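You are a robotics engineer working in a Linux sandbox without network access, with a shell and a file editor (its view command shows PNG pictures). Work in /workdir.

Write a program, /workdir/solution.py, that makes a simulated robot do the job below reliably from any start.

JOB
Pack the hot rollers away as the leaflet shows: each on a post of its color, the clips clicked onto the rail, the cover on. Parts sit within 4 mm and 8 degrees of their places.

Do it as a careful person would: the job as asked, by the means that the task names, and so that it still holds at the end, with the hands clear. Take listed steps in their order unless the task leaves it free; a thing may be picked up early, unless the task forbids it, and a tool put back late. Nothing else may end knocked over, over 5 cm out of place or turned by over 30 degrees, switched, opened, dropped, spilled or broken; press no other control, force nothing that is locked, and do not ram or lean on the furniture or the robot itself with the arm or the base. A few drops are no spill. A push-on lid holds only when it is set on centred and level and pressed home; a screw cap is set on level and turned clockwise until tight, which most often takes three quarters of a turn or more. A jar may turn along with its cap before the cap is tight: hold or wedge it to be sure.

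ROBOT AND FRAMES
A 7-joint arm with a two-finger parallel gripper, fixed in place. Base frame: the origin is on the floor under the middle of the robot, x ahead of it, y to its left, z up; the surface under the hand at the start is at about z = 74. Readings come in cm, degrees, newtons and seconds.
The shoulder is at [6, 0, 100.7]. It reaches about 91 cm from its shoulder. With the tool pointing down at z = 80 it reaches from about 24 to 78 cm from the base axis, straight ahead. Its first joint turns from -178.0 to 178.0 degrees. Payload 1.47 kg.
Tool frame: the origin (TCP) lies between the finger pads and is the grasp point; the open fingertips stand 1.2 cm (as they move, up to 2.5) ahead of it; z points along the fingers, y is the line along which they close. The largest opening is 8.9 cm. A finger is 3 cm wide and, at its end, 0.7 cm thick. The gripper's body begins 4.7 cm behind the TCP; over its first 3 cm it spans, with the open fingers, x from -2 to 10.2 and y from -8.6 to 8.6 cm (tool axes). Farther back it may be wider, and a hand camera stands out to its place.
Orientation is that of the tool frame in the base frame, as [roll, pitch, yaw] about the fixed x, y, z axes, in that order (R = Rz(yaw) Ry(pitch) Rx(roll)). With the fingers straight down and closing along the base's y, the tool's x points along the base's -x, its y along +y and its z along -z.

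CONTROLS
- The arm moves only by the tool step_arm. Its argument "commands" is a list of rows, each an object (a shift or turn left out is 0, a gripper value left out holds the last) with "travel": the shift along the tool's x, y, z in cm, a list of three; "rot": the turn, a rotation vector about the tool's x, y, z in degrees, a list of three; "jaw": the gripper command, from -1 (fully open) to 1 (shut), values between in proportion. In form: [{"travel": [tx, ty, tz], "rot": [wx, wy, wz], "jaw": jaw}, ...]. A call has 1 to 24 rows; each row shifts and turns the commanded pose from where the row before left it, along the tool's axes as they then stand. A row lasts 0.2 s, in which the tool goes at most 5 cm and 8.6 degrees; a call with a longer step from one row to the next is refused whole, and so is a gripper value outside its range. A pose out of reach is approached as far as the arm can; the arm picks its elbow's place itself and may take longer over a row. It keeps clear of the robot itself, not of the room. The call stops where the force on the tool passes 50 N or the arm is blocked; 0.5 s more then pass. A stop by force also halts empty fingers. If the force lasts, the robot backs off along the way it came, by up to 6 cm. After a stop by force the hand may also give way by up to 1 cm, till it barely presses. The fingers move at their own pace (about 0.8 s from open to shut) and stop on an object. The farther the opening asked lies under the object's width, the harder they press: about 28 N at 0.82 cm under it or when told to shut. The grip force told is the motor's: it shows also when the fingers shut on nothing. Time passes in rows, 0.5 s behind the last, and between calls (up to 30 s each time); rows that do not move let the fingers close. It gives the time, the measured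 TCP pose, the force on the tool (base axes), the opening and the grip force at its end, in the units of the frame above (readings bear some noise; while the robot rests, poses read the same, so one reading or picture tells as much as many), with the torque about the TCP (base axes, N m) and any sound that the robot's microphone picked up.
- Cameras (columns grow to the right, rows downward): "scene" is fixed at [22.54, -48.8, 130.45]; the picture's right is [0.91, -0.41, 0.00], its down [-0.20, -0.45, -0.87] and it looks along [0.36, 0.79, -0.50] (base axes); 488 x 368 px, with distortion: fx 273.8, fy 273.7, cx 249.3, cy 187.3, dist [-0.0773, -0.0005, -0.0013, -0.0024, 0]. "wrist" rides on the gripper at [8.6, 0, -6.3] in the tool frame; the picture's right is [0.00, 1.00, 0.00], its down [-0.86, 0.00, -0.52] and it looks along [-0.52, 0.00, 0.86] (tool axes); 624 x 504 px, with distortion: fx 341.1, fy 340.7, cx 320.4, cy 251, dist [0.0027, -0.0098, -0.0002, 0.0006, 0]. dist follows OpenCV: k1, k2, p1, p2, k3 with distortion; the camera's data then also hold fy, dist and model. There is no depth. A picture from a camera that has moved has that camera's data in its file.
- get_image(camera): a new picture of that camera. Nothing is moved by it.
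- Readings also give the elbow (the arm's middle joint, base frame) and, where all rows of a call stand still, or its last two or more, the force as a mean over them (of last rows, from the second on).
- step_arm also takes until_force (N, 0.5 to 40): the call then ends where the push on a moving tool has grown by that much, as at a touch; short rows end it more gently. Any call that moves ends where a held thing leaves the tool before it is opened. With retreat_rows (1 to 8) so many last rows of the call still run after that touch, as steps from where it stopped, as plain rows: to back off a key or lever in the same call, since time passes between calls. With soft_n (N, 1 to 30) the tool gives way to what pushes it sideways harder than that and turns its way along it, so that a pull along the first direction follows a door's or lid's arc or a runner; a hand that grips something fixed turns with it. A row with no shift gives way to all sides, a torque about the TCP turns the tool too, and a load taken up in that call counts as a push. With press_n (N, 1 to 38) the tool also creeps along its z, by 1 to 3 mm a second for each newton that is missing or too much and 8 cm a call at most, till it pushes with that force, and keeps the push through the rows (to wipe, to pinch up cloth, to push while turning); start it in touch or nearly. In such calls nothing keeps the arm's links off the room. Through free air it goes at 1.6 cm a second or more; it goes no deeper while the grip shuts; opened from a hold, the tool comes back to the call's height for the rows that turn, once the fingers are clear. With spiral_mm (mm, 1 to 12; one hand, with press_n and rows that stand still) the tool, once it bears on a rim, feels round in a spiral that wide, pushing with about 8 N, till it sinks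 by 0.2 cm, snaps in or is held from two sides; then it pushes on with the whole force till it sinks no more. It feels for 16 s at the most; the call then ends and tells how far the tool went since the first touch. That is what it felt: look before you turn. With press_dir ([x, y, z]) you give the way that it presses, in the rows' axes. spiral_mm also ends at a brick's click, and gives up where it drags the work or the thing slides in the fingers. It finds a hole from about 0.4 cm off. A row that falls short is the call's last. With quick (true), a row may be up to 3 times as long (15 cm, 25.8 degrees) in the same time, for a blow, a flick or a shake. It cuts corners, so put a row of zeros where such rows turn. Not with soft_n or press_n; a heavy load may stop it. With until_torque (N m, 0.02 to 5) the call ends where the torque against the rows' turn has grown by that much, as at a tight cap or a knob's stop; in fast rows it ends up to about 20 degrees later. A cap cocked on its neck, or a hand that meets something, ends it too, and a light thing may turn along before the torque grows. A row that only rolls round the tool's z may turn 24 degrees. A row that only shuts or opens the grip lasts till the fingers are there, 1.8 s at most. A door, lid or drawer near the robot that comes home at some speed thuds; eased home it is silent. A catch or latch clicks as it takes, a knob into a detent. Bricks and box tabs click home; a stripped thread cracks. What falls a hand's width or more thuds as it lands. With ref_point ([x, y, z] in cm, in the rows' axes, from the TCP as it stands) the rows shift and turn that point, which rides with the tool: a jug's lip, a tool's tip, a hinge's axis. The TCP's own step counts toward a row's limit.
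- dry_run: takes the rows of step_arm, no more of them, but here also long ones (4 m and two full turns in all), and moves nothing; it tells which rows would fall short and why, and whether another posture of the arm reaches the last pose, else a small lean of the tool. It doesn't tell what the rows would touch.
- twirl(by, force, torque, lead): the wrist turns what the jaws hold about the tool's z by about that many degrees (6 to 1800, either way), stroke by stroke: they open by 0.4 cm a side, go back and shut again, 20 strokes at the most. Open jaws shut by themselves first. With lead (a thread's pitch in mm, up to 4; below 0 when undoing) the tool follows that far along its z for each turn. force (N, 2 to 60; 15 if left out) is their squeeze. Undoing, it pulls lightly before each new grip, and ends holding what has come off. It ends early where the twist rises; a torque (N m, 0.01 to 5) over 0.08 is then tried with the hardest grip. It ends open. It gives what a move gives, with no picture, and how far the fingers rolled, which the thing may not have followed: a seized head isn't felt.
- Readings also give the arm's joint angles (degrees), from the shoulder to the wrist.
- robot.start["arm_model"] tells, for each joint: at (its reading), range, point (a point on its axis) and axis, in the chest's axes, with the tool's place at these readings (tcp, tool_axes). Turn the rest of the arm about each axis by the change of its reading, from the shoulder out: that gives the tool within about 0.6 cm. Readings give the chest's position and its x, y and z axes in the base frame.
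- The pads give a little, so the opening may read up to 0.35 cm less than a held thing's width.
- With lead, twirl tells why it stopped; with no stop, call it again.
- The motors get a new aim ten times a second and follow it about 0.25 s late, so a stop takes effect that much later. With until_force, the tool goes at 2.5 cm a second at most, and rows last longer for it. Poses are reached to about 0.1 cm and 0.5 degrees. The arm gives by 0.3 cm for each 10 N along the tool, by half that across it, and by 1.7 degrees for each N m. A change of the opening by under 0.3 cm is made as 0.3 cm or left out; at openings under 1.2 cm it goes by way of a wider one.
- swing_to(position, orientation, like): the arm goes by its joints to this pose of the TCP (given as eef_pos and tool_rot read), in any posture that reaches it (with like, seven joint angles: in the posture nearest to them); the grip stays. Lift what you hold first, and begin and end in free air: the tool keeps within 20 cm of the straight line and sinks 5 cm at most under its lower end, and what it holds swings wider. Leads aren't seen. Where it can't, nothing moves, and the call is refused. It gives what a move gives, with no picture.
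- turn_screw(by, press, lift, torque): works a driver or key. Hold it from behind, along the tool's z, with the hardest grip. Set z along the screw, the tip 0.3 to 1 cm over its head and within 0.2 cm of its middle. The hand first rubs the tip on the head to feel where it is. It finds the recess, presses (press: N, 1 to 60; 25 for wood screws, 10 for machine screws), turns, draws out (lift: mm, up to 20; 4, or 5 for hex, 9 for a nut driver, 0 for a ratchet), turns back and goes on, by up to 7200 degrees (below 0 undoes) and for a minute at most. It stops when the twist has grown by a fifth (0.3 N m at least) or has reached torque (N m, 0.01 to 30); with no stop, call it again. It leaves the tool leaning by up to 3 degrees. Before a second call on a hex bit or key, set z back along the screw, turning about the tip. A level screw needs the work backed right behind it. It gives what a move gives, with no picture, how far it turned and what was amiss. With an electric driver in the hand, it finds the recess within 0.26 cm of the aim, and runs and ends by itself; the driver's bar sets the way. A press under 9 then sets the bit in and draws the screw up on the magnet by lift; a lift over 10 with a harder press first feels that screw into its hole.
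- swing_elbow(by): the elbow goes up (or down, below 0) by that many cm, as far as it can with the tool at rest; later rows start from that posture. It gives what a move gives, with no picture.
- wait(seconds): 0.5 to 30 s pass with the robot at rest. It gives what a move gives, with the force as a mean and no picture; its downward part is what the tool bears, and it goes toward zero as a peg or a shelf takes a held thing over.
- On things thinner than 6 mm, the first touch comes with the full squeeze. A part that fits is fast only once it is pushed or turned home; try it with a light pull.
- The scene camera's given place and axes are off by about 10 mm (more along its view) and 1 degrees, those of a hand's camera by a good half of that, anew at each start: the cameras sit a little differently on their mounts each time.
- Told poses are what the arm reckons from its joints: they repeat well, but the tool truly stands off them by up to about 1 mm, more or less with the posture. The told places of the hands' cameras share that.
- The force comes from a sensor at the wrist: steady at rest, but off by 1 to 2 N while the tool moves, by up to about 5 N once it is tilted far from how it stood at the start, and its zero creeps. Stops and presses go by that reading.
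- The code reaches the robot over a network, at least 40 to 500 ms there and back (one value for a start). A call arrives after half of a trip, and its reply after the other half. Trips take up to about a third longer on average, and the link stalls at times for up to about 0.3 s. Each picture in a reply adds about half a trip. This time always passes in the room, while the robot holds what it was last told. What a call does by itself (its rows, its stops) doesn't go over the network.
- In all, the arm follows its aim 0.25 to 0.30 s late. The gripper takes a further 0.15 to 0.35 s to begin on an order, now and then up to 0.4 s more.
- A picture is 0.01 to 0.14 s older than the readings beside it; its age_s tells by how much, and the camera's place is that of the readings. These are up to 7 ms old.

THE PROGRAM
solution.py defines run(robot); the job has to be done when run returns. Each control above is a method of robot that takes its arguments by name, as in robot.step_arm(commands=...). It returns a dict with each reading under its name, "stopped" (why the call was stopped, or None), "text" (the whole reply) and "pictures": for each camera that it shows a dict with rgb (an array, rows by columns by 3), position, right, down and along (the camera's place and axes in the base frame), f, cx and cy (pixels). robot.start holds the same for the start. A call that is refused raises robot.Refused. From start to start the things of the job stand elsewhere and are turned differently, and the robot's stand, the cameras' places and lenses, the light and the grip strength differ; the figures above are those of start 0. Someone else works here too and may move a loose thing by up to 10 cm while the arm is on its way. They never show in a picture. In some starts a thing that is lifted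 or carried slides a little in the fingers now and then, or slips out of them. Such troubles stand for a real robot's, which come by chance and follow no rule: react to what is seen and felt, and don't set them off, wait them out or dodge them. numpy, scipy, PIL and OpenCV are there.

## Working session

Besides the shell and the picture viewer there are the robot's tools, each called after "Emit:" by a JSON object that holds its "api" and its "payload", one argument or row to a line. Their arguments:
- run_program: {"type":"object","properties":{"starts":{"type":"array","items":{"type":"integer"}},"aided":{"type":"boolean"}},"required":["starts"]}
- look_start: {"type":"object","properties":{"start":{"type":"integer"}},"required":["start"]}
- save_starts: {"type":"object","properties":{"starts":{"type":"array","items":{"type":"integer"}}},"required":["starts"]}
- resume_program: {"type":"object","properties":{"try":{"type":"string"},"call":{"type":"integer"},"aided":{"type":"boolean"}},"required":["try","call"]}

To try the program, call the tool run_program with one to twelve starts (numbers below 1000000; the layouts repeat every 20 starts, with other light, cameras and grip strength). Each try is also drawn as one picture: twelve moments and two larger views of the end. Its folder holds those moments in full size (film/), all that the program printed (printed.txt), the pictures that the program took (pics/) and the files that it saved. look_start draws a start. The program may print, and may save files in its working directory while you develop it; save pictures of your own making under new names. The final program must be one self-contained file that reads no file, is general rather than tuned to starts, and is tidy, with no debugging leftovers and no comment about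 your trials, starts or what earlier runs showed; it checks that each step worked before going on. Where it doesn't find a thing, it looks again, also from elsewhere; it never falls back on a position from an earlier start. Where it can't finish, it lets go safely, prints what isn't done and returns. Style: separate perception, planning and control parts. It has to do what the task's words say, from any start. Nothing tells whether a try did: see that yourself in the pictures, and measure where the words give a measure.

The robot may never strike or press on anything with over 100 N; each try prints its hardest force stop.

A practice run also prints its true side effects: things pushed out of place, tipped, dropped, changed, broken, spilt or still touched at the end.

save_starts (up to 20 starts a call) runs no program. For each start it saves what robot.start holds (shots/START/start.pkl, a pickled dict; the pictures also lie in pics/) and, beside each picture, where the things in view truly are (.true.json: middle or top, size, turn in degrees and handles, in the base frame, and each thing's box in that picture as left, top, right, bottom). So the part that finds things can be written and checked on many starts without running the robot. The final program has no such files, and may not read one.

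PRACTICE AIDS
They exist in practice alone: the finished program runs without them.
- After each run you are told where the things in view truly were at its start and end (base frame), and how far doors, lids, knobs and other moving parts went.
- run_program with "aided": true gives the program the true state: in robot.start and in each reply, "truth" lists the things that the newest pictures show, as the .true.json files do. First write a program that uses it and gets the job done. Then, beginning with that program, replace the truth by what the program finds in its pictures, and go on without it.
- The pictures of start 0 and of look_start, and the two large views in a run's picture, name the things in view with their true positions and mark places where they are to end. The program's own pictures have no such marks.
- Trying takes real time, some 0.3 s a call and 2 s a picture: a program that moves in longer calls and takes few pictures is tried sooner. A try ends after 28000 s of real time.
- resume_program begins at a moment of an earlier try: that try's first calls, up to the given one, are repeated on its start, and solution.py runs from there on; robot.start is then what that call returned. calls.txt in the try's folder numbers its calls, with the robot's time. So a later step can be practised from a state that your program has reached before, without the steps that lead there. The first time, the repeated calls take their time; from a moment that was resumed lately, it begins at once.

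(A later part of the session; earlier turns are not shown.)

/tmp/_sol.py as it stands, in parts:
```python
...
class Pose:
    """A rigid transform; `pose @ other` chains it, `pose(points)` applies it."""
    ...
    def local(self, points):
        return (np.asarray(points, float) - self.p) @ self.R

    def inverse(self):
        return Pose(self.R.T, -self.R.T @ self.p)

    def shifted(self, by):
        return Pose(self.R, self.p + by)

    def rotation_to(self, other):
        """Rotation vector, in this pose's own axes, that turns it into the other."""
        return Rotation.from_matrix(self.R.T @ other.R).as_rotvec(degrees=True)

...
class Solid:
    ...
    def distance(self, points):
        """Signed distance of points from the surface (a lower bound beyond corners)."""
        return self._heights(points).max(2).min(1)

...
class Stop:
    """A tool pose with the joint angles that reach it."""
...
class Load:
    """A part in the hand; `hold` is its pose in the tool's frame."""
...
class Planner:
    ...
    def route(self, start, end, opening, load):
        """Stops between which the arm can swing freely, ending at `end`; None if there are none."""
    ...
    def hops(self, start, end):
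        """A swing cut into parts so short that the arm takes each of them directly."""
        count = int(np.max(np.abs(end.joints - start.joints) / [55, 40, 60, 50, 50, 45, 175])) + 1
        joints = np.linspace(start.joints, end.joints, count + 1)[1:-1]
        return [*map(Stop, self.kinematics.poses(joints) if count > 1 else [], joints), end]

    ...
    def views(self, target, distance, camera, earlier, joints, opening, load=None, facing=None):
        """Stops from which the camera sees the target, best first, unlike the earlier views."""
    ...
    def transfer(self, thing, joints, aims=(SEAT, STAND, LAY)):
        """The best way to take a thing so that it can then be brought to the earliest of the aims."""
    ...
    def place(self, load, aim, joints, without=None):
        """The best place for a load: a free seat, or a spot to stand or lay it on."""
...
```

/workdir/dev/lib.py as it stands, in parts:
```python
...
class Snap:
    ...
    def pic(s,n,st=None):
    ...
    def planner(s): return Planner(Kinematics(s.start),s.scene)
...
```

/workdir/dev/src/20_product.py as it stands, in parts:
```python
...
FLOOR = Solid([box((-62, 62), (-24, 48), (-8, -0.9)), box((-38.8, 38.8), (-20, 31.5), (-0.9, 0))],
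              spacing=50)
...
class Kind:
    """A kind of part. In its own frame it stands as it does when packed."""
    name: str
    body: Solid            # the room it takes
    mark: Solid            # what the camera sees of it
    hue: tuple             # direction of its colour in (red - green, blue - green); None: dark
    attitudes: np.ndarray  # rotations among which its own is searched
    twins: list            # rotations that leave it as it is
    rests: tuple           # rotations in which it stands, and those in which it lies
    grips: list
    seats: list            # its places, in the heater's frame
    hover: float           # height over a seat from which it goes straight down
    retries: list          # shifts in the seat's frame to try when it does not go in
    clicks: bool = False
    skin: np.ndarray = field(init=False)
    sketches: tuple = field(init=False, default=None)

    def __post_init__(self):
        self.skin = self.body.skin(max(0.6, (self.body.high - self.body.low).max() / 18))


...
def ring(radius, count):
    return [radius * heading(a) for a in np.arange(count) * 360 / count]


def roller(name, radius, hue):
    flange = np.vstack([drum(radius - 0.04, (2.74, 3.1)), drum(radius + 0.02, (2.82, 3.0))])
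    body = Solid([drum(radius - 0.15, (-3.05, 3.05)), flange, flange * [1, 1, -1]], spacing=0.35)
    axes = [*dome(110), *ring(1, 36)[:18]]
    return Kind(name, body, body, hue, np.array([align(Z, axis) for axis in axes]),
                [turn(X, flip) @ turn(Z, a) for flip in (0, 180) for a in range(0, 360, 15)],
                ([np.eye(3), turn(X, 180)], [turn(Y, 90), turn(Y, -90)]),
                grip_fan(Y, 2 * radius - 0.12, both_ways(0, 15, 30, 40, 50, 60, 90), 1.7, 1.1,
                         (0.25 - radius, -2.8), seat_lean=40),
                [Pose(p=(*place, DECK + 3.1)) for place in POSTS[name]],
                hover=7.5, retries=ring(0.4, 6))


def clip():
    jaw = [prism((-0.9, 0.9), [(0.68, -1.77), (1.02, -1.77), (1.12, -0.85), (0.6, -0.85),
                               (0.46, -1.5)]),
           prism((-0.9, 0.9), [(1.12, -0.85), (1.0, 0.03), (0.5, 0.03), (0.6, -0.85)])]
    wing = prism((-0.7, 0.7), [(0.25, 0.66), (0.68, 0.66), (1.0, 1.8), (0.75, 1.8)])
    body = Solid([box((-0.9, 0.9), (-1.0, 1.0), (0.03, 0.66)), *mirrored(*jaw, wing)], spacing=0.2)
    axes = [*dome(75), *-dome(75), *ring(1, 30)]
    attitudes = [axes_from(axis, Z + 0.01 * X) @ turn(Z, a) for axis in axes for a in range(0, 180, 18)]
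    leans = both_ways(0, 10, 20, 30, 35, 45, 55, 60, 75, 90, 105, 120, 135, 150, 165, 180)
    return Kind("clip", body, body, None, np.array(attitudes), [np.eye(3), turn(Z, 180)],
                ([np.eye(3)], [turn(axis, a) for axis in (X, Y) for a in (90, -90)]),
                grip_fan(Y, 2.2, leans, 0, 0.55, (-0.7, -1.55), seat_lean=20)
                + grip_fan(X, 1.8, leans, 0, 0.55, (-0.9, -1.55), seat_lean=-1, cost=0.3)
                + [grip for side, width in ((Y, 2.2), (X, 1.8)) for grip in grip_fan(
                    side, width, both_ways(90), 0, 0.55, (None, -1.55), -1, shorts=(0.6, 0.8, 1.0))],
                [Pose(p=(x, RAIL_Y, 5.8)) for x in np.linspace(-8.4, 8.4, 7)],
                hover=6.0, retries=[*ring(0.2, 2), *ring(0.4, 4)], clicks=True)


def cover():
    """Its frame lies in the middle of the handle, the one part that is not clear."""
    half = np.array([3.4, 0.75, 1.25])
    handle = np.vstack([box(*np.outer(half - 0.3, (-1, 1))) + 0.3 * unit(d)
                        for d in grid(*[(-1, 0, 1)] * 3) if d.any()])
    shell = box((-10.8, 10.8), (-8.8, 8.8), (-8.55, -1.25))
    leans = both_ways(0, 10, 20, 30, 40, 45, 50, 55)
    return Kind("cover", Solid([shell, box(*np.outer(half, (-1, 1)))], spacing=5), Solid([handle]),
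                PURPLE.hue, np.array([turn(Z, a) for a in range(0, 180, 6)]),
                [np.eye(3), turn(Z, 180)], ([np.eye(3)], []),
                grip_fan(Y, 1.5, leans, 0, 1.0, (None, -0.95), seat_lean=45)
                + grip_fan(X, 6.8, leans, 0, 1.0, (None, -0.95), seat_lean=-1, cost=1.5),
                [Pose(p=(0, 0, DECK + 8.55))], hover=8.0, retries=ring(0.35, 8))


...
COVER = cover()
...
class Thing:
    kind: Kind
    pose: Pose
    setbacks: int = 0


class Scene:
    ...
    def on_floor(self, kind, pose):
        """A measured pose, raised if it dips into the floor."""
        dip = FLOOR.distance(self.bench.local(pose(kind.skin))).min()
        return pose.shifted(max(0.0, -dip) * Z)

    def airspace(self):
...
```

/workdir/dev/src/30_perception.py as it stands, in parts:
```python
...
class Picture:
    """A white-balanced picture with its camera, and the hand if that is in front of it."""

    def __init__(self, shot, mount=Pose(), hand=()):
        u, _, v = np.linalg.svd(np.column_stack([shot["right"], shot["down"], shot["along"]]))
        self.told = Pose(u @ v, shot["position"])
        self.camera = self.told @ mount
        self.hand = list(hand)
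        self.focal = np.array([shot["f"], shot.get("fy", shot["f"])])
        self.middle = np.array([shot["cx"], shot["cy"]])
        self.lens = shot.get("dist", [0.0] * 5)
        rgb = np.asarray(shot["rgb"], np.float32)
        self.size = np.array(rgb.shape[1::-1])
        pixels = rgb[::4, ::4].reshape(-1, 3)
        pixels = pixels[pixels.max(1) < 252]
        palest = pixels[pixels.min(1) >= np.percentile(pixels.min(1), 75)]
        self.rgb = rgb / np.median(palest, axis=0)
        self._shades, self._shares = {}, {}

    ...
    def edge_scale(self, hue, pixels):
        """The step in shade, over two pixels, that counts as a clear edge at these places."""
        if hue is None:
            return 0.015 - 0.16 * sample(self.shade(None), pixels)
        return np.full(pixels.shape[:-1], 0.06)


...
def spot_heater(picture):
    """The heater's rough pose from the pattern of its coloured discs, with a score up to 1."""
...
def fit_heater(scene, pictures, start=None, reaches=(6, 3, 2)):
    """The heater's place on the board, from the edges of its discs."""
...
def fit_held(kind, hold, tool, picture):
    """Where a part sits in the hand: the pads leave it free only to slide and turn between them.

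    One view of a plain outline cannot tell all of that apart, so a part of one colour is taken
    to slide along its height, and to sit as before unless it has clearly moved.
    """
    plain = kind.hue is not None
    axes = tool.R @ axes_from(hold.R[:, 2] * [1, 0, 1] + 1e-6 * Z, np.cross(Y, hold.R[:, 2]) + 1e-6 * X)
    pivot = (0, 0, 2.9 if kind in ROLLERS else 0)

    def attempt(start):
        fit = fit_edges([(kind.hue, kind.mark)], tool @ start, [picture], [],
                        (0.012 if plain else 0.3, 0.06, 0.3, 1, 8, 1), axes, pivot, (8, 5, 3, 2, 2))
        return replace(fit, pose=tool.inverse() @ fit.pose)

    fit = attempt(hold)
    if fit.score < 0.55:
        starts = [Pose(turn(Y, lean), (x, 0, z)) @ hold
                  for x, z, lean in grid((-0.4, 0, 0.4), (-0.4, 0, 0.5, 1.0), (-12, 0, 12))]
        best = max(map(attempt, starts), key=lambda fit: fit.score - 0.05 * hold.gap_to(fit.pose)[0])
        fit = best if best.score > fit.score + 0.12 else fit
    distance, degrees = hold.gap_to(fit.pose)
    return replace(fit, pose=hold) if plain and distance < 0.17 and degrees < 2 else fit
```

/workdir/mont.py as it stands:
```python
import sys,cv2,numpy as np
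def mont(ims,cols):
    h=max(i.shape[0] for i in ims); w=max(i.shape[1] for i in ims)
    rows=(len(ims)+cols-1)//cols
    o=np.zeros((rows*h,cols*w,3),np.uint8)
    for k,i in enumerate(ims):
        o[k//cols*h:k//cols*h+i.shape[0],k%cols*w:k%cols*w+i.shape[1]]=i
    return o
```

```bash
cd /workdir; grep -n -B3 -A2 REFUSED runs/010_start17/log.txt runs/010_start2/log.txt | cut -c1-220 | head -40; grep -n -i "refus\|no way" runs/010_start17/calls.txt | cut -c1-400 | head; sed -n 1,4p runs/010_start17/calls.txt | cut -c1-300
```

```text
runs/010_start17/log.txt-274-[284 472s] r055 seated True 2 0.75 n75 [ 0.04 -0.07 -0.07] pink r [ 43.43 -11.21  81.64] tilt0 err[ 0.13 -0.01  0.04] T180
runs/010_start17/log.txt-275-[284 472s] insert -> True
runs/010_start17/log.txt-276-[285 474s]     step_arm  [ 41.88 -12.05  91.88] F [ 0.3 -0.5 -0.5] w 8.88  
runs/010_start17/log.txt:277:[288 476s] REFUSED swing_to it found no way there; nothing moved
runs/010_start17/log.txt-278-[288 476s] LET GO <run_path>.Mishap: a move was refused: it found no way there; nothing moved
runs/010_start17/log.txt-279-[294 483s]         locate ('0.74 n527', 'clip [ 27.9  -15.11  75.76] tilt90 err[ 0.1  -0.01 -0.04] T90') 0.4s
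--
runs/010_start2/log.txt-359-[352 603s]     step_arm  [ 44.7  -39.54  85.56] F [-0.2 -0.4 -1.3] w 4.16  
runs/010_start2/log.txt-360-[354 607s]     step_arm 6 [ 44.73 -39.52  77.97] F [-0.6 -0.5 -0.9] w 4.16  
runs/010_start2/log.txt-361-[355 608s]     step_arm  [ 44.72 -39.51  77.98] F [-0.7 -0.5 -0.9] w 2.27  
runs/010_start2/log.txt:362:[358 612s] REFUSED swing_to it found no way there; nothing moved
runs/010_start2/log.txt-363-[358 612s] LET GO <run_path>.Mishap: a move was refused: it found no way there; nothing moved
runs/010_start2/log.txt:364:[359 612s] REFUSED swing_to it found no way there; nothing moved
runs/010_start2/log.txt-365-[360 618s]     step_arm 4 [ 44.81 -39.46  82.3 ] F [-0.6 -0.6 -1.1] w 2.27  
runs/010_start2/log.txt-366-[361 622s]     step_arm 4 [ 44.87 -39.48  77.95] F [-0.5 -0.6 -0.8] w 2.27 stopped in row 17: the force on the tool changed by as much  
--
runs/010_start2/log.txt-411-[410 710s] r080 seated True 3 0.73 n138 [0.02 0.04 0.04] clip [ 38.23 -18.97  80.71] tilt0 err[-0.07  0.03  0.01] T0
runs/010_start2/log.txt-412-[410 710s] insert -> True
runs/010_start2/log.txt-413-[411 711s]     step_arm  [ 38.28 -18.97  88.69] F [-0.7 -0.3 -1.1] w 8.88  
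runs/010_start2/log.txt:414:[416 716s] REFUSED swing_to it found no way there; nothing moved
runs/010_start2/log.txt-415-[416 716s] LET GO <run_path>.Mishap: a move was refused: it found no way there; nothing moved
runs/010_start2/log.txt-416-[422 725s]         locate ('0.78 n543', 'clip [ 28.63 -15.7   75.79] tilt91 err[-0.07 -0.   -0.01] T90') 0.4s
1 1.1 s step_arm
2 3.5 s swing_to
3 3.6 s get_image
4 8.7 s swing_to
```

```bash
cd /workdir; grep -v "locate\|heater p\|  new " runs/010_start17/log.txt | grep -A7 "insert seat" | cut -c1-170 | head -75
```

```text
[58 106s] insert seat 0 shift [0. 0. 0.] target [ 48.94 -17.5   84.72] tilt 0
[60 112s]     step_arm 6 [ 48.94 -17.64  85.56] F [ 2.2 -4.3  3.5] w 3.59  
[61 115s]     step_arm 6 [ 48.95 -17.66  84.7 ] F [ 2.9 -4.1 -0.1] w 3.59 stopped in row 13: the force on the tool changed by as much  
[62 116s]     step_arm  [ 48.94 -17.66  84.67] F [ 0.3 -0.6  0.1] w 4.22  
[64 119s] r007 seated True 0 0.74 n68 [-0.1  -0.06  0.04] purple [ 49.1  -17.79  81.64] tilt0 err[-0.    0.01  0.04] T0
[64 119s] insert -> True
[65 121s]     step_arm  [ 48.93 -17.3   92.24] F [ 0.1 -0.3 -0.1] w 8.88  
[71 130s] r008 scan 2.2s loose [1, 2, 3, 7, 1] gone []
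--
[80 146s] insert seat 1 shift [0. 0. 0.] target [ 48.91 -11.69  84.8 ] tilt 0
[82 151s]     step_arm 6 [ 48.98 -11.65  85.39] F [ 0.1  1.5 -0.2] w 3.63  
[83 154s]     step_arm 6 [ 48.98 -11.65  84.68] F [0.4 0.6 0.3] w 3.63 stopped in row 11: the force on the tool changed by as much  
[84 155s]     step_arm  [ 48.96 -11.8   84.7 ] F [ 0.6 -0.6  0.1] w 4.25  
[86 157s] r012 seated True 1 0.74 n67 [ 0.14 -0.02 -0.  ] purple [ 49.06 -11.58  81.64] tilt0 err[-0.04  0.02  0.04] T0
[86 157s] insert -> True
[87 159s]     step_arm  [ 48.91 -11.69  92.32] F [ 0.3 -0.5  0. ] w 8.88  
[93 167s] r013 scan 1.9s loose [0, 2, 3, 7, 1] gone []
--
[103 183s] insert seat 0 shift [0. 0. 0.] target [ 49.24 -26.61  84.83] tilt 2
[105 188s]     step_arm 6 [ 49.16 -26.52  85.39] F [-1.7  1.7  0.5] w 2.89  
[106 190s]     step_arm 6 [ 49.16 -26.5   84.75] F [-1.7  2.   1.1] w 2.89 stopped in row 10: the force on the tool changed by as much  
[107 192s]     step_arm  [ 49.28 -26.54  84.75] F [ 0.2 -0.3  0. ] w 3.48  
[109 194s] r018 seated True 0 0.76 n68 [ 0.01  0.07 -0.04] teal r [ 49.09 -26.44  81.64] tilt0 err[ 0.09 -0.14  0.04] T0
[109 194s] insert -> True
[110 196s]     step_arm  [ 49.22 -26.66  92.34] F [ 0.2 -0.2 -0.1] w 8.88  
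[116 206s] r019 scan 1.4s loose [0, 1, 3, 7, 1] gone []
--
[125 221s] insert seat 1 shift [0. 0. 0.] target [ 43.59 -26.18  84.85] tilt 0
[127 226s]     step_arm 6 [ 43.63 -26.25  85.59] F [ 2.1 -3.8  0. ] w 2.92  
[128 230s]     step_arm 6 [ 43.63 -26.29  84.74] F [ 1.8 -3.2  0.1] w 2.92 stopped in row 14: the force on the tool changed by as much  
[129 232s]     step_arm  [ 43.62 -26.27  84.73] F [ 0.1 -0.4 -0.3] w 3.51  
[131 234s] r023 seated True 1 0.70 n71 [-0.13 -0.05 -0.  ] teal r [ 43.67 -26.45  81.64] tilt0 err[ 0.07 -0.05  0.04] T0
[131 234s] insert -> True
[132 236s]     step_arm  [ 43.55 -25.96  92.42] F [ 0.2 -0.5 -0.3] w 8.88  
[138 244s] r024 scan 1.6s loose [0, 0, 3, 7, 1] gone []
--
[149 260s] insert seat 0 shift [0. 0. 0.] target [ 43.16 -21.56  85.01] tilt 3
[151 263s]     step_arm 6 [ 43.2  -21.54  89.06] F [ 0.3 -0.4 -0.3] w 2.26 stopped in row 10: the force on the tool changed by as much  
[152 265s] insert -> False
[154 266s] r029 held p49 0.68 n68 moved [-0.1  -0.02 -0.01] [-0.41 -2.31  0.02] pink r [ 43.46 -21.06  89.19] tilt2 err[ 0.26  0.24 -0.21] T6 0.0s
[154 266s] insert seat 0 shift [0. 0. 0.] target [ 43.16 -21.51  85.02] tilt 3
[156 270s]     step_arm 6 [ 43.22 -21.44  87.51] F [2.7 1.1 0.3] w 2.26 stopped in row 14: the force on the tool changed by as much  
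[157 272s] insert -> False
[159 273s] r030 held p50 0.65 n70 moved [-0.13  0.03  0.02] [ 0.27 -2.29  0.06] pink r [ 43.45 -21.08  89.05] tilt2 err[ 0.35  0.32 -0.35] T6 0.0s
[159 273s] insert seat 0 shift [0.4 0.  0. ] target [ 43.19 -21.54  85.06] tilt 1
[161 276s]     step_arm 6 [ 43.13 -21.94  89.44] F [ 0.  -0.4  0.6] w 2.26 stopped in row 9: the force on the tool changed by as much a 
[162 278s] insert -> False
[164 279s] r031 held p51 0.64 n69 moved [-0.02 -0.04 -0.  ] [ 0.19 -0.22  0.03] pink r [ 43.34 -21.17  89.11] tilt0 err[ 0.24  0.33 -0.29] T3 0.0s
[164 279s] insert seat 0 shift [0.2  0.35 0.  ] target [ 43.15 -21.52  85.06] tilt 2
[166 282s]     step_arm 6 [ 43.55 -21.69  89.38] F [ 0.  -0.1  0. ] w 2.26 stopped in row 9: the force on the tool changed by as much a 
[167 284s] insert -> False
[169 285s] r032 held p52 0.64 n70 moved [-0.03  0.02  0.  ] [ 0.1  -0.04 -0.01] pink r [ 43.38 -21.19  89.08] tilt0 err[ 0.28  0.31 -0.32] T3 0.0s
[169 285s] insert seat 0 shift [-0.2   0.35  0.  ] target [ 43.17 -21.57  85.06] tilt 2
[171 288s]     step_arm 6 [ 43.51 -21.38  89.16] F [ 0.  -0.5  0. ] w 2.26 stopped in row 10: the force on the tool changed by as much  
[172 290s] insert -> False
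[174 291s] r033 held p53 0.64 n70 moved [-0.   -0.01  0.04] [0.09 0.45 0.03] pink r [ 43.44 -21.24  89.12] tilt0 err[ 0.34  0.36 -0.38] T4 0.0s
[174 291s] insert seat 0 shift [-0.4  0.   0. ] target [ 43.15 -21.58  85.1 ] tilt 2
[176 296s]     step_arm 6 [ 43.31 -21.18  86.  ] F [ 1.2 -1.5  3.2] w 2.26  
[177 300s]     step_arm 6 [ 43.33 -21.15  84.76] F [ 4.  -2.3 -0.7] w 2.26 stopped in row 18: the force on the tool changed by as much  
[178 302s]     step_arm  [ 43.33 -21.14  84.75] F [ 0.4 -0.3 -0.1] w 2.85  
[180 304s] r034 seated True 0 0.73 n72 [ 0.04 -0.02 -0.08] pink r [ 43.47 -21.22  81.64] tilt0 err[ 0.07 -0.12  0.04] T0
[180 304s] insert -> True
[181 306s]     step_arm  [ 42.96 -21.24  92.6 ] F [ 0.5 -0.3 -0.2] w 8.84  
[187 314s] r035 scan 0.6s loose [0, 0, 2, 7, 1] gone []
--
[198 332s] insert seat 1 shift [0. 0. 0.] target [ 43.92 -16.49  85.  ] tilt 3
[200 336s]     step_arm 6 [ 43.89 -16.51  87.89] F [-0.3 -0.3 -0.2] w 2.26 stopped in row 12: the force on the tool changed by as much  
[201 337s] insert -> False
[203 338s] r040 held p61 0.72 n69 moved [-0.11  0.    0.  ] [ 0.09 -2.68 -0.02] pink r [ 43.32 -16.25  89.11] tilt3 err[-0.28  0.15 -0.29] T7 0.0s
[203 338s] insert seat 1 shift [0. 0. 0.] target [ 43.86 -16.47  85.01] tilt 4
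[205 343s]     step_arm 6 [ 43.71 -16.42  87.55] F [ 0.2 -0.3 -0.1] w 2.26 stopped in row 13: the force on the tool changed by as much  
[206 344s] insert -> False
[208 345s] r041 held p62 0.70 n68 moved [-0.02 -0.02 -0.  ] [ 0.35 -2.03 -0.03] pink r [ 43.43 -16.3   89.12] tilt2 err[-0.27  0.1  -0.28] T6 0.0s
[208 345s] insert seat 1 shift [0.4 0.  0. ] target [ 43.8  -16.42  85.03] tilt 1
[210 349s]     step_arm 6 [ 43.81 -16.69  89.34] F [ 0.1 -0.7 -0.2] w 2.26 stopped in row 9: the force on the tool changed by as much a 
```

```bash
cd /workdir; cat dev/lib.py; sed -n 352,375p runs/010_start2/log.txt | cut -c1-220; sed -n 352,362p runs/010_start2/calls.txt; ls runs/010_start2/d | grep r06
```

```text
import glob,pickle,time,sys,os,json
sys.path.insert(0,'/workdir')
from mont import mont
_src=''.join(open(f).read() for f in sorted(glob.glob('/workdir/dev/src/*.py')))
open('/tmp/_sol.py','w').write(_src)
exec(compile(_src,'/tmp/_sol.py','exec'))
np.set_printoptions(suppress=True,precision=2,linewidth=160)
def draw(pic,items,centre=None,half=60,zoom=4,gam=.7):
    im=(255*np.clip(pic.rgb/1.15,0,1)**gam).astype(np.uint8)[...,::-1]
    o=np.zeros(2)
    if centre is not None:
        o=np.round(pic.project(centre))-half; im=cv2.warpAffine(im,np.float32([[1,0,-o[0]],[0,1,-o[1]]]),(2*half,2*half))
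    im=cv2.resize(im,None,fx=zoom,fy=zoom,interpolation=cv2.INTER_CUBIC)
    for solid,pose,inner in items:
        i,ol,_=solid.edges_seen(pose.local(pic.camera.p),inner); p=pose(solid.edge_point[i]); ok=pic.shows(p+.15*unit(pic.camera.p-p))
        for u,l in zip(pic.project(p)[ok],ol[ok]):
            u=np.round((u-o+.5)*zoom-.5).astype(int); cv2.circle(im,(int(u[0]),int(u[1])),1 if zoom>1 else 0,(0,255,0) if l else (0,255,255),-1)
    return im
KINDS={k.name:k for k in LEAFLET_ORDER}
NAMES = {'purple roller': 'large purple roller', 'teal roller': 'medium teal roller', 'pink roller': 'small pink roller', 'clip': 'claw clip', 'cover': 'clear cover'}
class Snap:
    def __init__(s,run,name):
        s.dir=glob.glob('/workdir/runs/%s*'%run)[0]+'/d/'
        d=s.d=pickle.load(open(glob.glob(s.dir+name+'*')[0],'rb'))
        s.mount=Pose(*d['mount']); s.tool=Pose(*d['tool']); s.joints=d['joints']; s.opening=d['opening']
        s.truth=[]; s.pics=[s.pic(n,st) for n,st in d['pics']]
        if 'bench' in d:
            sc=s.scene=Scene(Pose(*d['bench'])); sc.heater=Pose(*d['heater']); sc.surveyed=True
            sc.loose=[Thing(KINDS[k],Pose(*p)) for k,p in d['loose']]
            sc.packed={(KINDS[k],n):Pose(*p) for k,n,p in d['packed']}
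        s.start=pickle.load(open(s.dir+'start.pkl','rb'))
    def pic(s,n,st=None):
        sh,tr=pickle.load(open(s.dir+'p%03d.pkl'%n,'rb')); sh['rgb']=cv2.imdecode(sh['rgb'],1)
        hand=[]
        if st:
            hand=[(Hand.at(st[1]).front,Pose(*st[0]))]
        p=Picture(sh,s.mount,hand); p.n=n; p.truth=tr or []; p.state=st; p.raw=sh['rgb']
        for t in p.truth:
            if not any(t['name']==u['name'] and np.allclose(t['centre'],u['centre'],atol=.3) for u in s.truth): s.truth.append(t)
        return p
    def planner(s): return Planner(Kinematics(s.start),s.scene)
def desc(kind,pose,truth):
    p = pose((0, 0, -3.65)) if kind is COVER else pose.p
    s = '%s %s tilt%.0f' % (kind.name[:6], p, angle(pose.R[:, 2], Z))
    c = [t for t in truth if t['name'] == NAMES[kind.name]]
    if c:
        t = min(c, key=lambda t: np.linalg.norm(p - t['centre'])); s += ' err%s T%s' % (p - t['centre'], t['tilt'])
    return s
[349 595s]         locate ('0.31 n477', 'clip [ 45.87 -36.2   88.1 ] tilt93 err[ 0.07  3.6  12.3 ] T90') 0.4s
[349 595s]         locate ('0.34 n153', 'clip [ 37.61 -30.01  75.93] tilt90 err[-8.19  9.79  0.13] T90') 0.4s
[349 595s]         locate ('0.44 n282', 'clip [ 41.85 -30.56  76.6 ] tilt80 err[-3.95  9.24  0.8 ] T90') 0.3s
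[349 595s] r069 scan 2.2s loose [0, 0, 0, 8, 1] gone []
[349 595s] inspect True clip [ 45.69 -39.84  75.82] tilt90 err[-0.11 -0.04  0.02] T90
[349 595s] r070 transfer 0.2s ('aim', 1, 'w', 2.2, 'lean', 60, 'tilt', 30, 'open', 4.2, array([-45.,  14.,   0., 128.,  51.,  16., -72.]))
[349 595s] r071 pick [ 44.74 -39.51  78.02]
[352 603s]     step_arm  [ 44.7  -39.54  85.56] F [-0.2 -0.4 -1.3] w 4.16  
[354 607s]     step_arm 6 [ 44.73 -39.52  77.97] F [-0.6 -0.5 -0.9] w 4.16  
[355 608s]     step_arm  [ 44.72 -39.51  77.98] F [-0.7 -0.5 -0.9] w 2.27  
[358 612s] REFUSED swing_to it found no way there; nothing moved
[358 612s] LET GO <run_path>.Mishap: a move was refused: it found no way there; nothing moved
[359 612s] REFUSED swing_to it found no way there; nothing moved
[360 618s]     step_arm 4 [ 44.81 -39.46  82.3 ] F [-0.6 -0.6 -1.1] w 2.27  
[361 622s]     step_arm 4 [ 44.87 -39.48  77.95] F [-0.5 -0.6 -0.8] w 2.27 stopped in row 17: the force on the tool changed by as much  
[362 623s]     step_arm  [ 44.87 -39.48  77.95] F [-0.6 -0.6 -1. ] w 2.89  
[364 627s]     step_arm  [ 44.83 -39.39  87.41] F [-0.7 -0.5 -1.2] w 8.84  
[371 637s]         locate ('0.80 n533', 'clip [ 27.23 -22.11  75.79] tilt90 err[-0.07 -0.01 -0.01] T90') 0.3s
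[371 637s]         locate ('0.76 n559', 'clip [ 28.62 -15.72  75.79] tilt91 err[-0.08 -0.02 -0.01] T90') 0.3s
[371 637s]         locate ('0.55 n297', 'clip [ 36.8  -13.48  80.64] tilt128 err[8.1  2.22 4.84] T90') 0.2s
[371 637s]         locate ('0.30 n308', 'clip [ 17.32 -11.42  73.97] tilt93 err[-11.38   4.28  -1.83] T90') 0.2s
[371 637s]         locate ('0.51 n220', 'clip [ 37.58 -16.13  79.86] tilt43 err[ 8.88 -0.43  4.06] T90') 0.2s
[371 637s]         locate ('0.29 n292', 'clip [ 20.13 -10.28  79.69] tilt26 err[-8.57  5.42  3.89] T90') 0.2s
[371 637s]         locate ('0.29 n314', 'clip [ 21.42 -15.17  82.86] tilt56 err[-7.28  0.53  7.06] T90') 0.3s
r060_scan.pkl
r061_plan.pkl
r062_pick.pkl
r063_held.pkl
r064_seated.pkl
r065_scan.pkl
r066_plan.pkl
r067_pick.pkl
r068_held.pkl
r069_scan.pklsed: can't read runs/010_start2/calls.txt: No such file or directory
```

```bash
cd /workdir; cat > /tmp/t1.py <<'E'
exec(open('/workdir/dev/lib.py').read())
s=Snap('010_start2','r071'); pl=s.planner(); th=s.scene.loose[s.d['thing']]
s0=Snap('010_start2','r070')
pick,aim=pl.transfer(th,s0.joints)
print(pick.hover.joints, pick.hover.pose.p, aim)
s.scene.loose.remove(th)
load=Load(th.kind,pick.grip,pick.grip.pose.inverse())
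pla=pl.place(load,aim,pick.hover.joints); print(pla.hover.joints,pla.hover.pose.p,pla.hover.pose.R[:,2])
r=pl.route(pick.hover,pla.hover,2.2,load)
cur=pick.hover
for w in r:
    for h in pl.hops(cur,w): print('  ',h.joints.round(),h.pose.p,h.pose.R[:,2])
    cur=w
print(pl.kinematics.limits.T)
for run,snap,tgt in (('010_start17','r055',(27.9,-15.1,75.8)),('010_start2','r080',(28.63,-15.7,75.8))):
    s=Snap(run,snap); pl=s.planner()
    cam=Pose(Rotation.from_euler("xyz", s.start["tool_rot"], degrees=True).as_matrix(), s.start['eef_pos']).inverse() @ Picture(s.start["pictures"]["wrist"]).told @ s.mount
    cur=Stop(s.tool,s.joints); ear=[]
    print(run)
    for v in range(3):
        st=next(pl.views(np.array(tgt),22,cam,ear,cur.joints,8.9))
        for w in pl.route(cur,st,8.9,None):
            for h in pl.hops(cur,w): print('  ',v,h.joints.round(),h.pose.p,h.pose.R[:,2],'cam',(h.pose@cam).p)
            cur=w
        class P: camera=cur.pose@cam
        ear.append(P)
E
python /tmp/t1.py; sed -n 283,292p runs/010_start17/calls.txt
```

```text
[-45.37  13.72   0.   128.22  51.38  16.35 -72.15] [ 44.72 -39.56  85.52] 1
[-88.54  16.7    0.   129.63  58.35  74.71  33.02] [ 25.52 -36.55  85.17] [ 0.81  0.3  -0.5 ]
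   [-47.   9.   0. 128.  41.  20. -63.] [ 44.72 -39.56  89.52] [ 0.47 -0.17 -0.86]
   [-68.   6.   0. 128.  48.  52.  -9.] [ 33.45 -39.13  88.8 ] [ 0.57  0.15 -0.81]
   [-90.   4.   0. 128.  55.  83.  45.] [ 25.52 -36.55  95.17] [ 0.81  0.3  -0.5 ]
   [-89.  17.   0. 130.  58.  75.  33.] [ 25.52 -36.55  85.17] [ 0.81  0.3  -0.5 ]
[[-175. -116. -175.   -3. -175.  -95. -175.]
 [ 175.  118.  175.  181.  175.  178.  175.]]
010_start17
   0 [-46. -35.   0. 158.   9.  60.  69.] [ 26.8  -17.09  90.37] [ 0.07  0.14 -0.99] cam [ 22.07 -25.2   94.46]
   1 [-33. -24.   0. 150.  -1.  63.  -3.] [ 29.89 -16.2   90.37] [-0.14  0.07 -0.99] cam [ 38.   -20.93  94.46]
   2 [ -22.  -22.    0.  149.  -10.   64. -101.] [ 31.45 -13.97  90.06] [-0.23 -0.07 -0.97] cam [33.73 -5.   94.46]
010_start2
   0 [-30. -13.   0. 142.  -3.  66.  54.] [ 32.44 -16.41  89.13] [-0.25  0.09 -0.96] cam [ 34.46 -25.8   94.46]
   1 [-29. -15.   0. 144.  -6.  66. -80.] [ 31.55 -16.43  89.36] [-0.26  0.04 -0.97] cam [38.73 -9.87 94.46]
   2 [ -31.  -50.    0.  171.   -6.   51. -147.] [ 27.3  -14.34  89.55] [ 0.09 -0.15 -0.99] cam [22.8  -5.6  94.46]
283 472.5 s step_arm
284 472.6 s get_image
285 474.1 s step_arm
286 476.0 s swing_to
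287 476.1 s get_image
288 477.4 s swing_to
289 477.5 s get_image
290 480.0 s swing_to
291 480.1 s get_image
292 483.1 s swing_to
```

```bash
cd /workdir; grep -v "locate\|  new " runs/010_start17/log.txt | awk -F'[][ ]' '$2>=672' | cut -c1-175 | head -90; grep -n "cover\|heater\|base" truth.txt | head -6
```

```text
[675 1181s] r142 scan 0.1s loose [0, 0, 0, 0, 1] gone []
[675 1181s] inspect True cover [35.8  11.07 79.88] tilt0 err[ 0.1  -0.03  0.08] T0
[675 1181s] r143 transfer 0.1s ('aim', 0, 'w', 1.5, 'lean', 0, 'tilt', 0, 'open', 3.5, array([ 20., -28.,   0., 150.,  -0.,  57.,  -7.]))
[675 1181s] r144 pick [35.78 11.06 85.08]
[677 1188s]     step_arm  [35.81 11.05 92.57] F [-0.1 -0.7 -1.5] w 3.44  
[679 1192s]     step_arm 6 [35.8  11.03 85.02] F [-0.1 -0.7 -1.5] w 3.44  
[680 1194s]     step_arm  [35.76 11.01 85.03] F [-0.8 -1.3  0.9] w 1.59  
[684 1199s] r145 held p178 0.84 n74 moved [ 0.24 -0.07 -0.04] [ 0.1   0.87 -0.08] cover [ 44.16 -19.34  91.47] tilt1 err[ 0.06 -0.24  0.07] T0 0.0s
[684 1199s]   heater p178 0.55 n107 [ 44.11 -19.05  74.94] -90.18
[684 1199s]   heater p178 0.25 n94 [ 43.81 -16.85  74.94] -90.05
[684 1199s] insert seat 0 shift [0. 0. 0.] target [ 44.06 -18.82  88.6 ] tilt 0
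[686 1205s]     step_arm 6 [ 44.07 -18.9   89.16] F [-0.3 -0.8 -3.7] w 1.59  
[687 1207s]     step_arm 6 [ 44.08 -18.89  88.93] F [-0.2 -0.7 -3.6] w 1.59 stopped in row 7: the force on the tool changed by as much a 
[688 1209s] insert -> False
[690 1210s] r146 held p179 0.74 n86 moved [-0.04  0.01 -0.01] [ 0.08 -0.02  0.18] cover [ 44.12 -18.98  91.41] tilt0 err[ 0.12 -0.28  0.11] T1 0.0s
[690 1210s]   heater p179 0.56 n105 [ 44.13 -19.05  74.94] -89.98
[690 1210s]   heater p179 0.24 n95 [ 43.83 -16.68  74.94] -90.9
[690 1210s] insert seat 0 shift [0. 0. 0.] target [ 44.07 -18.86  88.59] tilt 1
[692 1216s]     step_arm 6 [ 44.04 -18.86  89.12] F [-0.1 -1.  -3.8] w 1.59  
[693 1218s]     step_arm 6 [ 44.04 -18.88  88.91] F [-0.1 -0.8 -3.6] w 1.59 stopped in row 7: the force on the tool changed by as much a 
[694 1220s] insert -> False
[696 1221s] r147 held p180 0.75 n86 moved [ 0.01  0.03 -0.04] [ 0.07 -0.09 -0.02] cover [ 44.08 -19.01  91.49] tilt0 err[ 0.08 -0.31  0.19] T1 0.0s
[696 1221s]   heater p180 0.54 n107 [ 44.11 -19.05  74.94] -89.98
[696 1221s]   heater p180 0.03 n11 [48.98 19.   74.94] 85.21
[696 1221s] insert seat 0 shift [0.35 0.   0.  ] target [ 44.1  -18.85  88.55] tilt 1
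[698 1226s]     step_arm 6 [ 44.11 -19.09  89.07] F [ 0.  -1.  -3.7] w 1.59  
[699 1228s]     step_arm 6 [ 44.11 -19.09  88.85] F [-0.4 -0.6 -3. ] w 1.59 stopped in row 7: the force on the tool changed by as much a 
[700 1231s] insert -> False
[702 1232s] r148 held p181 0.75 n86 moved [ 0.03 -0.03  0.05] [-0.07  0.1   0.09] cover [ 44.12 -19.07  91.46] tilt0 err[ 0.02 -0.27  0.16] T1 0.0s
[702 1232s]   heater p181 0.56 n106 [ 44.11 -19.05  74.94] -89.98
[702 1232s]   heater p181 0.05 n11 [48.95 18.53 74.94] 85.14
[702 1232s] insert seat 0 shift [0.25 0.25 0.  ] target [ 44.07 -18.82  88.6 ] tilt 1
[704 1237s]     step_arm 6 [ 44.3  -19.15  89.29] F [-0.6 -0.7 -3.2] w 1.59  
[705 1239s]     step_arm 6 [ 44.4  -19.16  89.08] F [ 0.  -1.  -2.6] w 1.59 stopped in row 6: the force on the tool changed by as much a 
[706 1241s] insert -> False
[708 1242s] r149 held p182 0.75 n86 moved [-0.05  0.02 -0.03] [ 0.54  0.24 -0.03] cover [ 44.18 -19.01  91.49] tilt0 err[ 0.08 -0.31  0.09] T1 0.0s
[708 1242s]   heater p182 0.61 n106 [ 44.13 -19.06  74.94] -90.01
[708 1242s] insert seat 0 shift [0.   0.35 0.  ] target [ 44.12 -18.9   88.57] tilt 1
[710 1248s]     step_arm 6 [ 44.62 -19.03  89.25] F [-0.9 -0.3 -0.6] w 1.59  
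[711 1250s]     step_arm 6 [ 44.53 -18.9   89.02] F [-0.5 -0.9 -2.2] w 1.59 stopped in row 7: the force on the tool changed by as much a 
[712 1252s] insert -> False
[714 1253s] r150 held p183 0.75 n86 moved [-0.    0.01 -0.  ] [ 0.16  0.32 -0.13] cover [ 44.23 -19.06  91.39] tilt0 err[ 0.03 -0.26  0.09] T1 0.0s
[714 1253s]   heater p183 0.59 n105 [ 44.13 -19.04  74.94] -90.02
[714 1253s]   heater p183 0.22 n93 [ 43.61 -16.79  74.94] -87.36
[714 1253s] insert seat 0 shift [-0.25  0.25  0.  ] target [ 44.14 -18.91  88.57] tilt 1
[716 1258s]     step_arm 6 [ 44.48 -18.75  89.28] F [-1.  -0.1 -0.3] w 1.59  
[717 1260s]     step_arm 6 [ 44.44 -18.7   89.19] F [-0.5 -1.4 -2.4] w 1.59 stopped in row 5: the force on the tool changed by as much a 
[718 1262s] insert -> False
[720 1263s] r151 held p184 0.75 n86 moved [ 0.02 -0.02 -0.  ] [-0.06  0.76  0.03] cover [ 44.27 -19.12  91.42] tilt1 err[ 0.07 -0.22  0.12] T0 0.0s
[720 1263s]   heater p184 0.59 n106 [ 44.11 -19.04  74.94] -90.01
[720 1263s]   heater p184 0.20 n89 [ 43.68 -16.85  74.94] -88.34
[720 1263s] insert seat 0 shift [-0.35  0.    0.  ] target [ 44.12 -18.92  88.57] tilt 2
[722 1269s]     step_arm 6 [ 44.02 -18.78  89.21] F [-1.1 -3.4 -1.5] w 1.59  
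[723 1271s]     step_arm 6 [ 44.05 -18.83  89.04] F [-1.  -3.  -1.4] w 1.59 stopped in row 7: the force on the tool changed by as much a 
[724 1273s] insert -> False
[726 1274s] r152 held p185 0.74 n86 moved [-0.   -0.01  0.  ] [-0.34  0.49 -0.09] cover [ 44.21 -19.08  91.45] tilt1 err[ 0.11 -0.28  0.15] T1 0.0s
[726 1274s]   heater p185 0.56 n105 [ 44.14 -19.    74.94] -90.21
[726 1274s]   heater p185 0.22 n95 [ 43.76 -16.72  74.94] -91.4
[726 1274s] insert seat 0 shift [-0.25 -0.25  0.  ] target [ 44.09 -18.93  88.57] tilt 2
[728 1280s]     step_arm 6 [ 43.82 -18.6   89.92] F [-0.2 -0.9 -3.7] w 1.59 stopped in row 19: the force on the tool changed by as much  
[729 1282s] insert -> False
[731 1283s] r153 held p186 0.77 n81 moved [ 0.02 -0.01 -0.04] [-0.76  1.61  0.13] cover [ 44.13 -19.18  91.47] tilt2 err[ 0.13 -0.28  0.17] T1 0.0s
[731 1283s]   heater p186 0.58 n108 [ 44.14 -19.04  74.94] -90.03
[731 1283s]   heater p186 0.26 n111 [ 44.07 -19.08  74.94] -89.59
[731 1283s] insert seat 0 shift [-0.   -0.35  0.  ] target [ 44.07 -18.95  88.54] tilt 3
[733 1289s]     step_arm 6 [ 43.83 -19.05  89.16] F [ 0.2 -1.1 -1. ] w 1.59  
[734 1291s]     step_arm 6 [ 43.78 -19.07  89.03] F [-0.2 -0.6 -2.1] w 1.59 stopped in row 7: the force on the tool changed by as much a 
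[735 1293s] insert -> False
[737 1294s] r154 held p187 0.73 n86 moved [-0.04  0.02  0.01] [-0.37  0.35  0.1 ] cover [ 44.04 -19.07  91.45] tilt1 err[ 0.04 -0.27  0.15] T1 0.0s
[737 1294s]   heater p187 0.57 n112 [ 44.11 -19.    74.94] -90.09
[737 1294s]   heater p187 0.32 n117 [ 44.05 -18.99  74.94] -89.95
[737 1294s] insert seat 0 shift [ 0.25 -0.25  0.  ] target [ 44.08 -19.    88.54] tilt 4
[739 1300s]     step_arm 6 [ 43.91 -19.31  89.01] F [ 0.  -1.  -3.8] w 1.59  
[740 1302s]     step_arm 6 [ 43.88 -19.19  88.73] F [ 0.1 -1.  -3.7] w 1.59 stopped in row 7: the force on the tool changed by as much a 
[741 1303s]     step_arm  [ 43.87 -19.22  88.73] F [-0.1 -0.9 -1.3] w 2.15  
[743 1307s]     step_arm  [ 43.9  -19.32  96.53] F [ 0.  -0.8 -1.5] w 8.84  
[750 1321s]   heater p190 0.40 n400 [ 44.15 -19.01  74.92] -89.78
[750 1321s]   heater p190 0.10 n326 [ 46.09 -18.76  74.94] -85.09
[750 1321s] LET GO <run_path>.Mishap: the heater is not to be seen
[750 1321s] end: pictures 190 real 1574s cpu 95s
9:    clear cover [47.2, 67.0, 79.8] [21.6, 17.6, 9.8] 42.0 0 [74.9, 84.7]
25:    clear cover [57.4, 63.8, 79.8] [21.6, 17.6, 9.8] 74.0 0 [74.9, 84.7]
33:    roller heater [59.0, 31.0, 79.1] [23.2, 19.2, 8.4] -90.0 0 [74.9, 83.3]
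42:    clear cover [44.3, 14.9, 79.8] [21.6, 17.6, 9.8] 180.0 0 [74.9, 84.7]
50:    roller heater [44.0, -19.0, 79.1] [23.2, 19.2, 8.4] -90.0 0 [74.9, 83.3]
59:    clear cover [42.0, 70.6, 79.8] [21.6, 17.6, 9.8] -92.0 0 [74.9, 84.7]
```

```bash
cd /workdir; python - <<'E'
import re
def sub(f,a,b,n=1):
    p='dev/src/'+f; s=open(p).read(); assert s.count(a)>=1,(f,a); open(p,'w').write(s.replace(a,b) if n==0 else s.replace(a,b,n))

# ---- product
sub('20_product.py','''    retries: list          # shifts in the seat's frame to try when it does not go in
''','''    retries: list          # shifts in the heater's frame to try when it does not go in
    caught: float          # height over a seat below which nothing but the seat can stop it
''')
sub('20_product.py','hover=7.5, retries=ring(0.4, 6))','hover=7.5, retries=ring(0.3, 5), caught=3.0)')
sub('20_product.py','retries=[*ring(0.2, 2), *ring(0.4, 4)], clicks=True)','retries=[*ring(0.2, 2), *ring(0.4, 4)], caught=0.5, clicks=True)')
sub('20_product.py','hover=8.0, retries=ring(0.35, 8))','hover=8.0, retries=ring(0.25, 4), caught=0.15)')
sub('20_product.py','''    setbacks: int = 0
''','''    setbacks: int = 0
    misses: list = field(default_factory=list)  # tool poses at which taking it has failed
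''')
sub('20_product.py','''        """A measured pose, raised if it dips into the floor."""
        dip = FLOOR.distance(self.bench.local(pose(kind.skin))).min()
        return pose.shifted(max(0.0, -dip) * Z)
''','''        """A measured pose, set on the floor if it dips into it or if a cover floats just over it."""
        gap = FLOOR.distance(self.bench.local(pose(kind.skin))).min()
        return pose.shifted(-gap * Z) if gap < (0.4 if kind is COVER else 0) else pose
''')
# ---- perception
sub('30_perception.py','''    """A white-balanced picture with its camera, and the hand if that is in front of it."""

    def __init__(self, shot, mount=Pose(), hand=()):''','''    """A white-balanced picture with its camera, and the hand if that is in front of it.

    It is `veiled` if it is taken through the clear cover, which weakens all colours.
    """

    def __init__(self, shot, mount=Pose(), hand=(), veiled=False):''')
sub('30_perception.py','''        self.hand = list(hand)
''','''        self.hand, self.veiled = list(hand), veiled
''')
sub('30_perception.py','return np.full(pixels.shape[:-1], 0.06)','return np.full(pixels.shape[:-1], 0.025 if self.veiled else 0.06)')
sub('30_perception.py','''    return replace(fit, pose=hold) if plain and distance < 0.17 and degrees < 2 else fit''',
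'''    unmoved = plain and distance < (0.3 if kind is COVER else 0.17) and degrees < 2
    return replace(fit, pose=hold) if unmoved else fit''')
E
cat > /tmp/t2.py <<'E'
exec(open('/workdir/dev/lib.py').read())
s=Snap('010_start17','r145')
hold=Pose(*s.d['hold'])
seat=[s.pic(n) for n in (188,189,190)]
for sc in (0.06,0.035,0.025,0.018):
    Picture.edge_scale=lambda self,hue,px,sc=sc: np.full(px.shape[:-1],sc)
    for name,pics in (('held',s.pics),('seated',seat)):
        out=[]
        for d in ((0,0,0),(.3,.3,0),(1.5,0,0),(0,-3,0),(5,0,0),(-4,4,0),(0,5,0)):
            f=fit_heater(s.scene,pics,s.scene.heater.shifted(np.array(d)))
            out.append('%.2f/%d%s'%(f.score,f.count,(f.pose.p-s.scene.heater.p)[:2]))
        print(sc,name,' '.join(out))
    f=fit_held(COVER,hold,s.tool,s.pics[0]); print('   held',f.score,f.pose.p-hold.p,hold.rotation_to(f.pose))
print([spot_heater(p)[0] for p in s.pics+seat])
cv2.imwrite('v/cov.png',np.hstack([s.pics[0].raw[...,::-1],seat[0].raw[...,::-1]]))
E
python /tmp/t2.py
```

```text
0.06 held 0.56/114[-0.02  0.02] 0.50/109[-0.01  0.03] 0.18/71[1.64 0.5 ] 0.24/116[-0.15 -2.91] 0.09/96[5.25 0.  ] 0.04/118[-4.05  3.95] 0.26/87[-0.08  4.88]
0.06 seated 0.38/463[0.02 0.02] 0.35/348[0.02 0.03] 0.13/414[1.28 0.04] 0.07/419[-0.08 -2.92] 0.13/332[5.22 0.07] 0.05/406[-4.01  3.99] 0.19/446[0.   5.03]
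   held 0.8035284055102129 [0. 0. 0.] [0. 0. 0.]
0.035 held 0.71/114[-0.02  0.02] 0.65/108[-0.    0.04] 0.21/69[1.63 0.5 ] 0.28/117[-0.13 -2.94] 0.12/108[5.23 0.02] 0.06/117[-4.05  3.93] 0.29/88[-0.08  4.84]
0.035 seated 0.56/463[0.02 0.02] 0.52/348[0.02 0.04] 0.17/441[1.33 0.02] 0.09/419[-0.06 -2.95] 0.19/337[5.22 0.06] 0.09/401[-4.04  3.99] 0.28/453[0.   5.03]
   held 0.8314660454545347 [0. 0. 0.] [0. 0. 0.]
0.025 held 0.76/113[-0.02  0.02] 0.72/109[-0.    0.04] 0.24/68[1.62 0.47] 0.30/117[-0.13 -2.94] 0.15/112[5.21 0.02] 0.09/116[-4.06  3.93] 0.34/91[-0.1  4.9]
0.025 seated 0.66/463[0.02 0.03] 0.62/347[0.02 0.04] 0.20/447[1.34 0.02] 0.11/426[-0.06 -2.97] 0.24/342[5.22 0.05] 0.11/404[-4.05  3.99] 0.33/452[0.   5.03]
   held 0.8369501515999401 [0. 0. 0.] [0. 0. 0.]
0.018 held 0.79/113[-0.02  0.03] 0.75/108[-0.    0.04] 0.28/71[1.6  0.42] 0.34/116[-0.13 -2.93] 0.18/121[5.18 0.03] 0.12/115[-4.06  3.92] 0.36/92[-0.09  4.89]
0.018 seated 0.73/463[0.02 0.03] 0.68/347[0.02 0.04] 0.23/451[ 1.35 -0.  ] 0.14/429[-0.04 -2.96] 0.29/345[5.22 0.05] 0.15/402[-4.06  3.99] 0.37/452[0.   5.03]
   held 0.8421172397924203 [0. 0. 0.] [0. 0. 0.]
[np.float32(0.58496255), np.float32(0.6271865), np.float32(0.4467334), np.float32(0.4236843)]
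```

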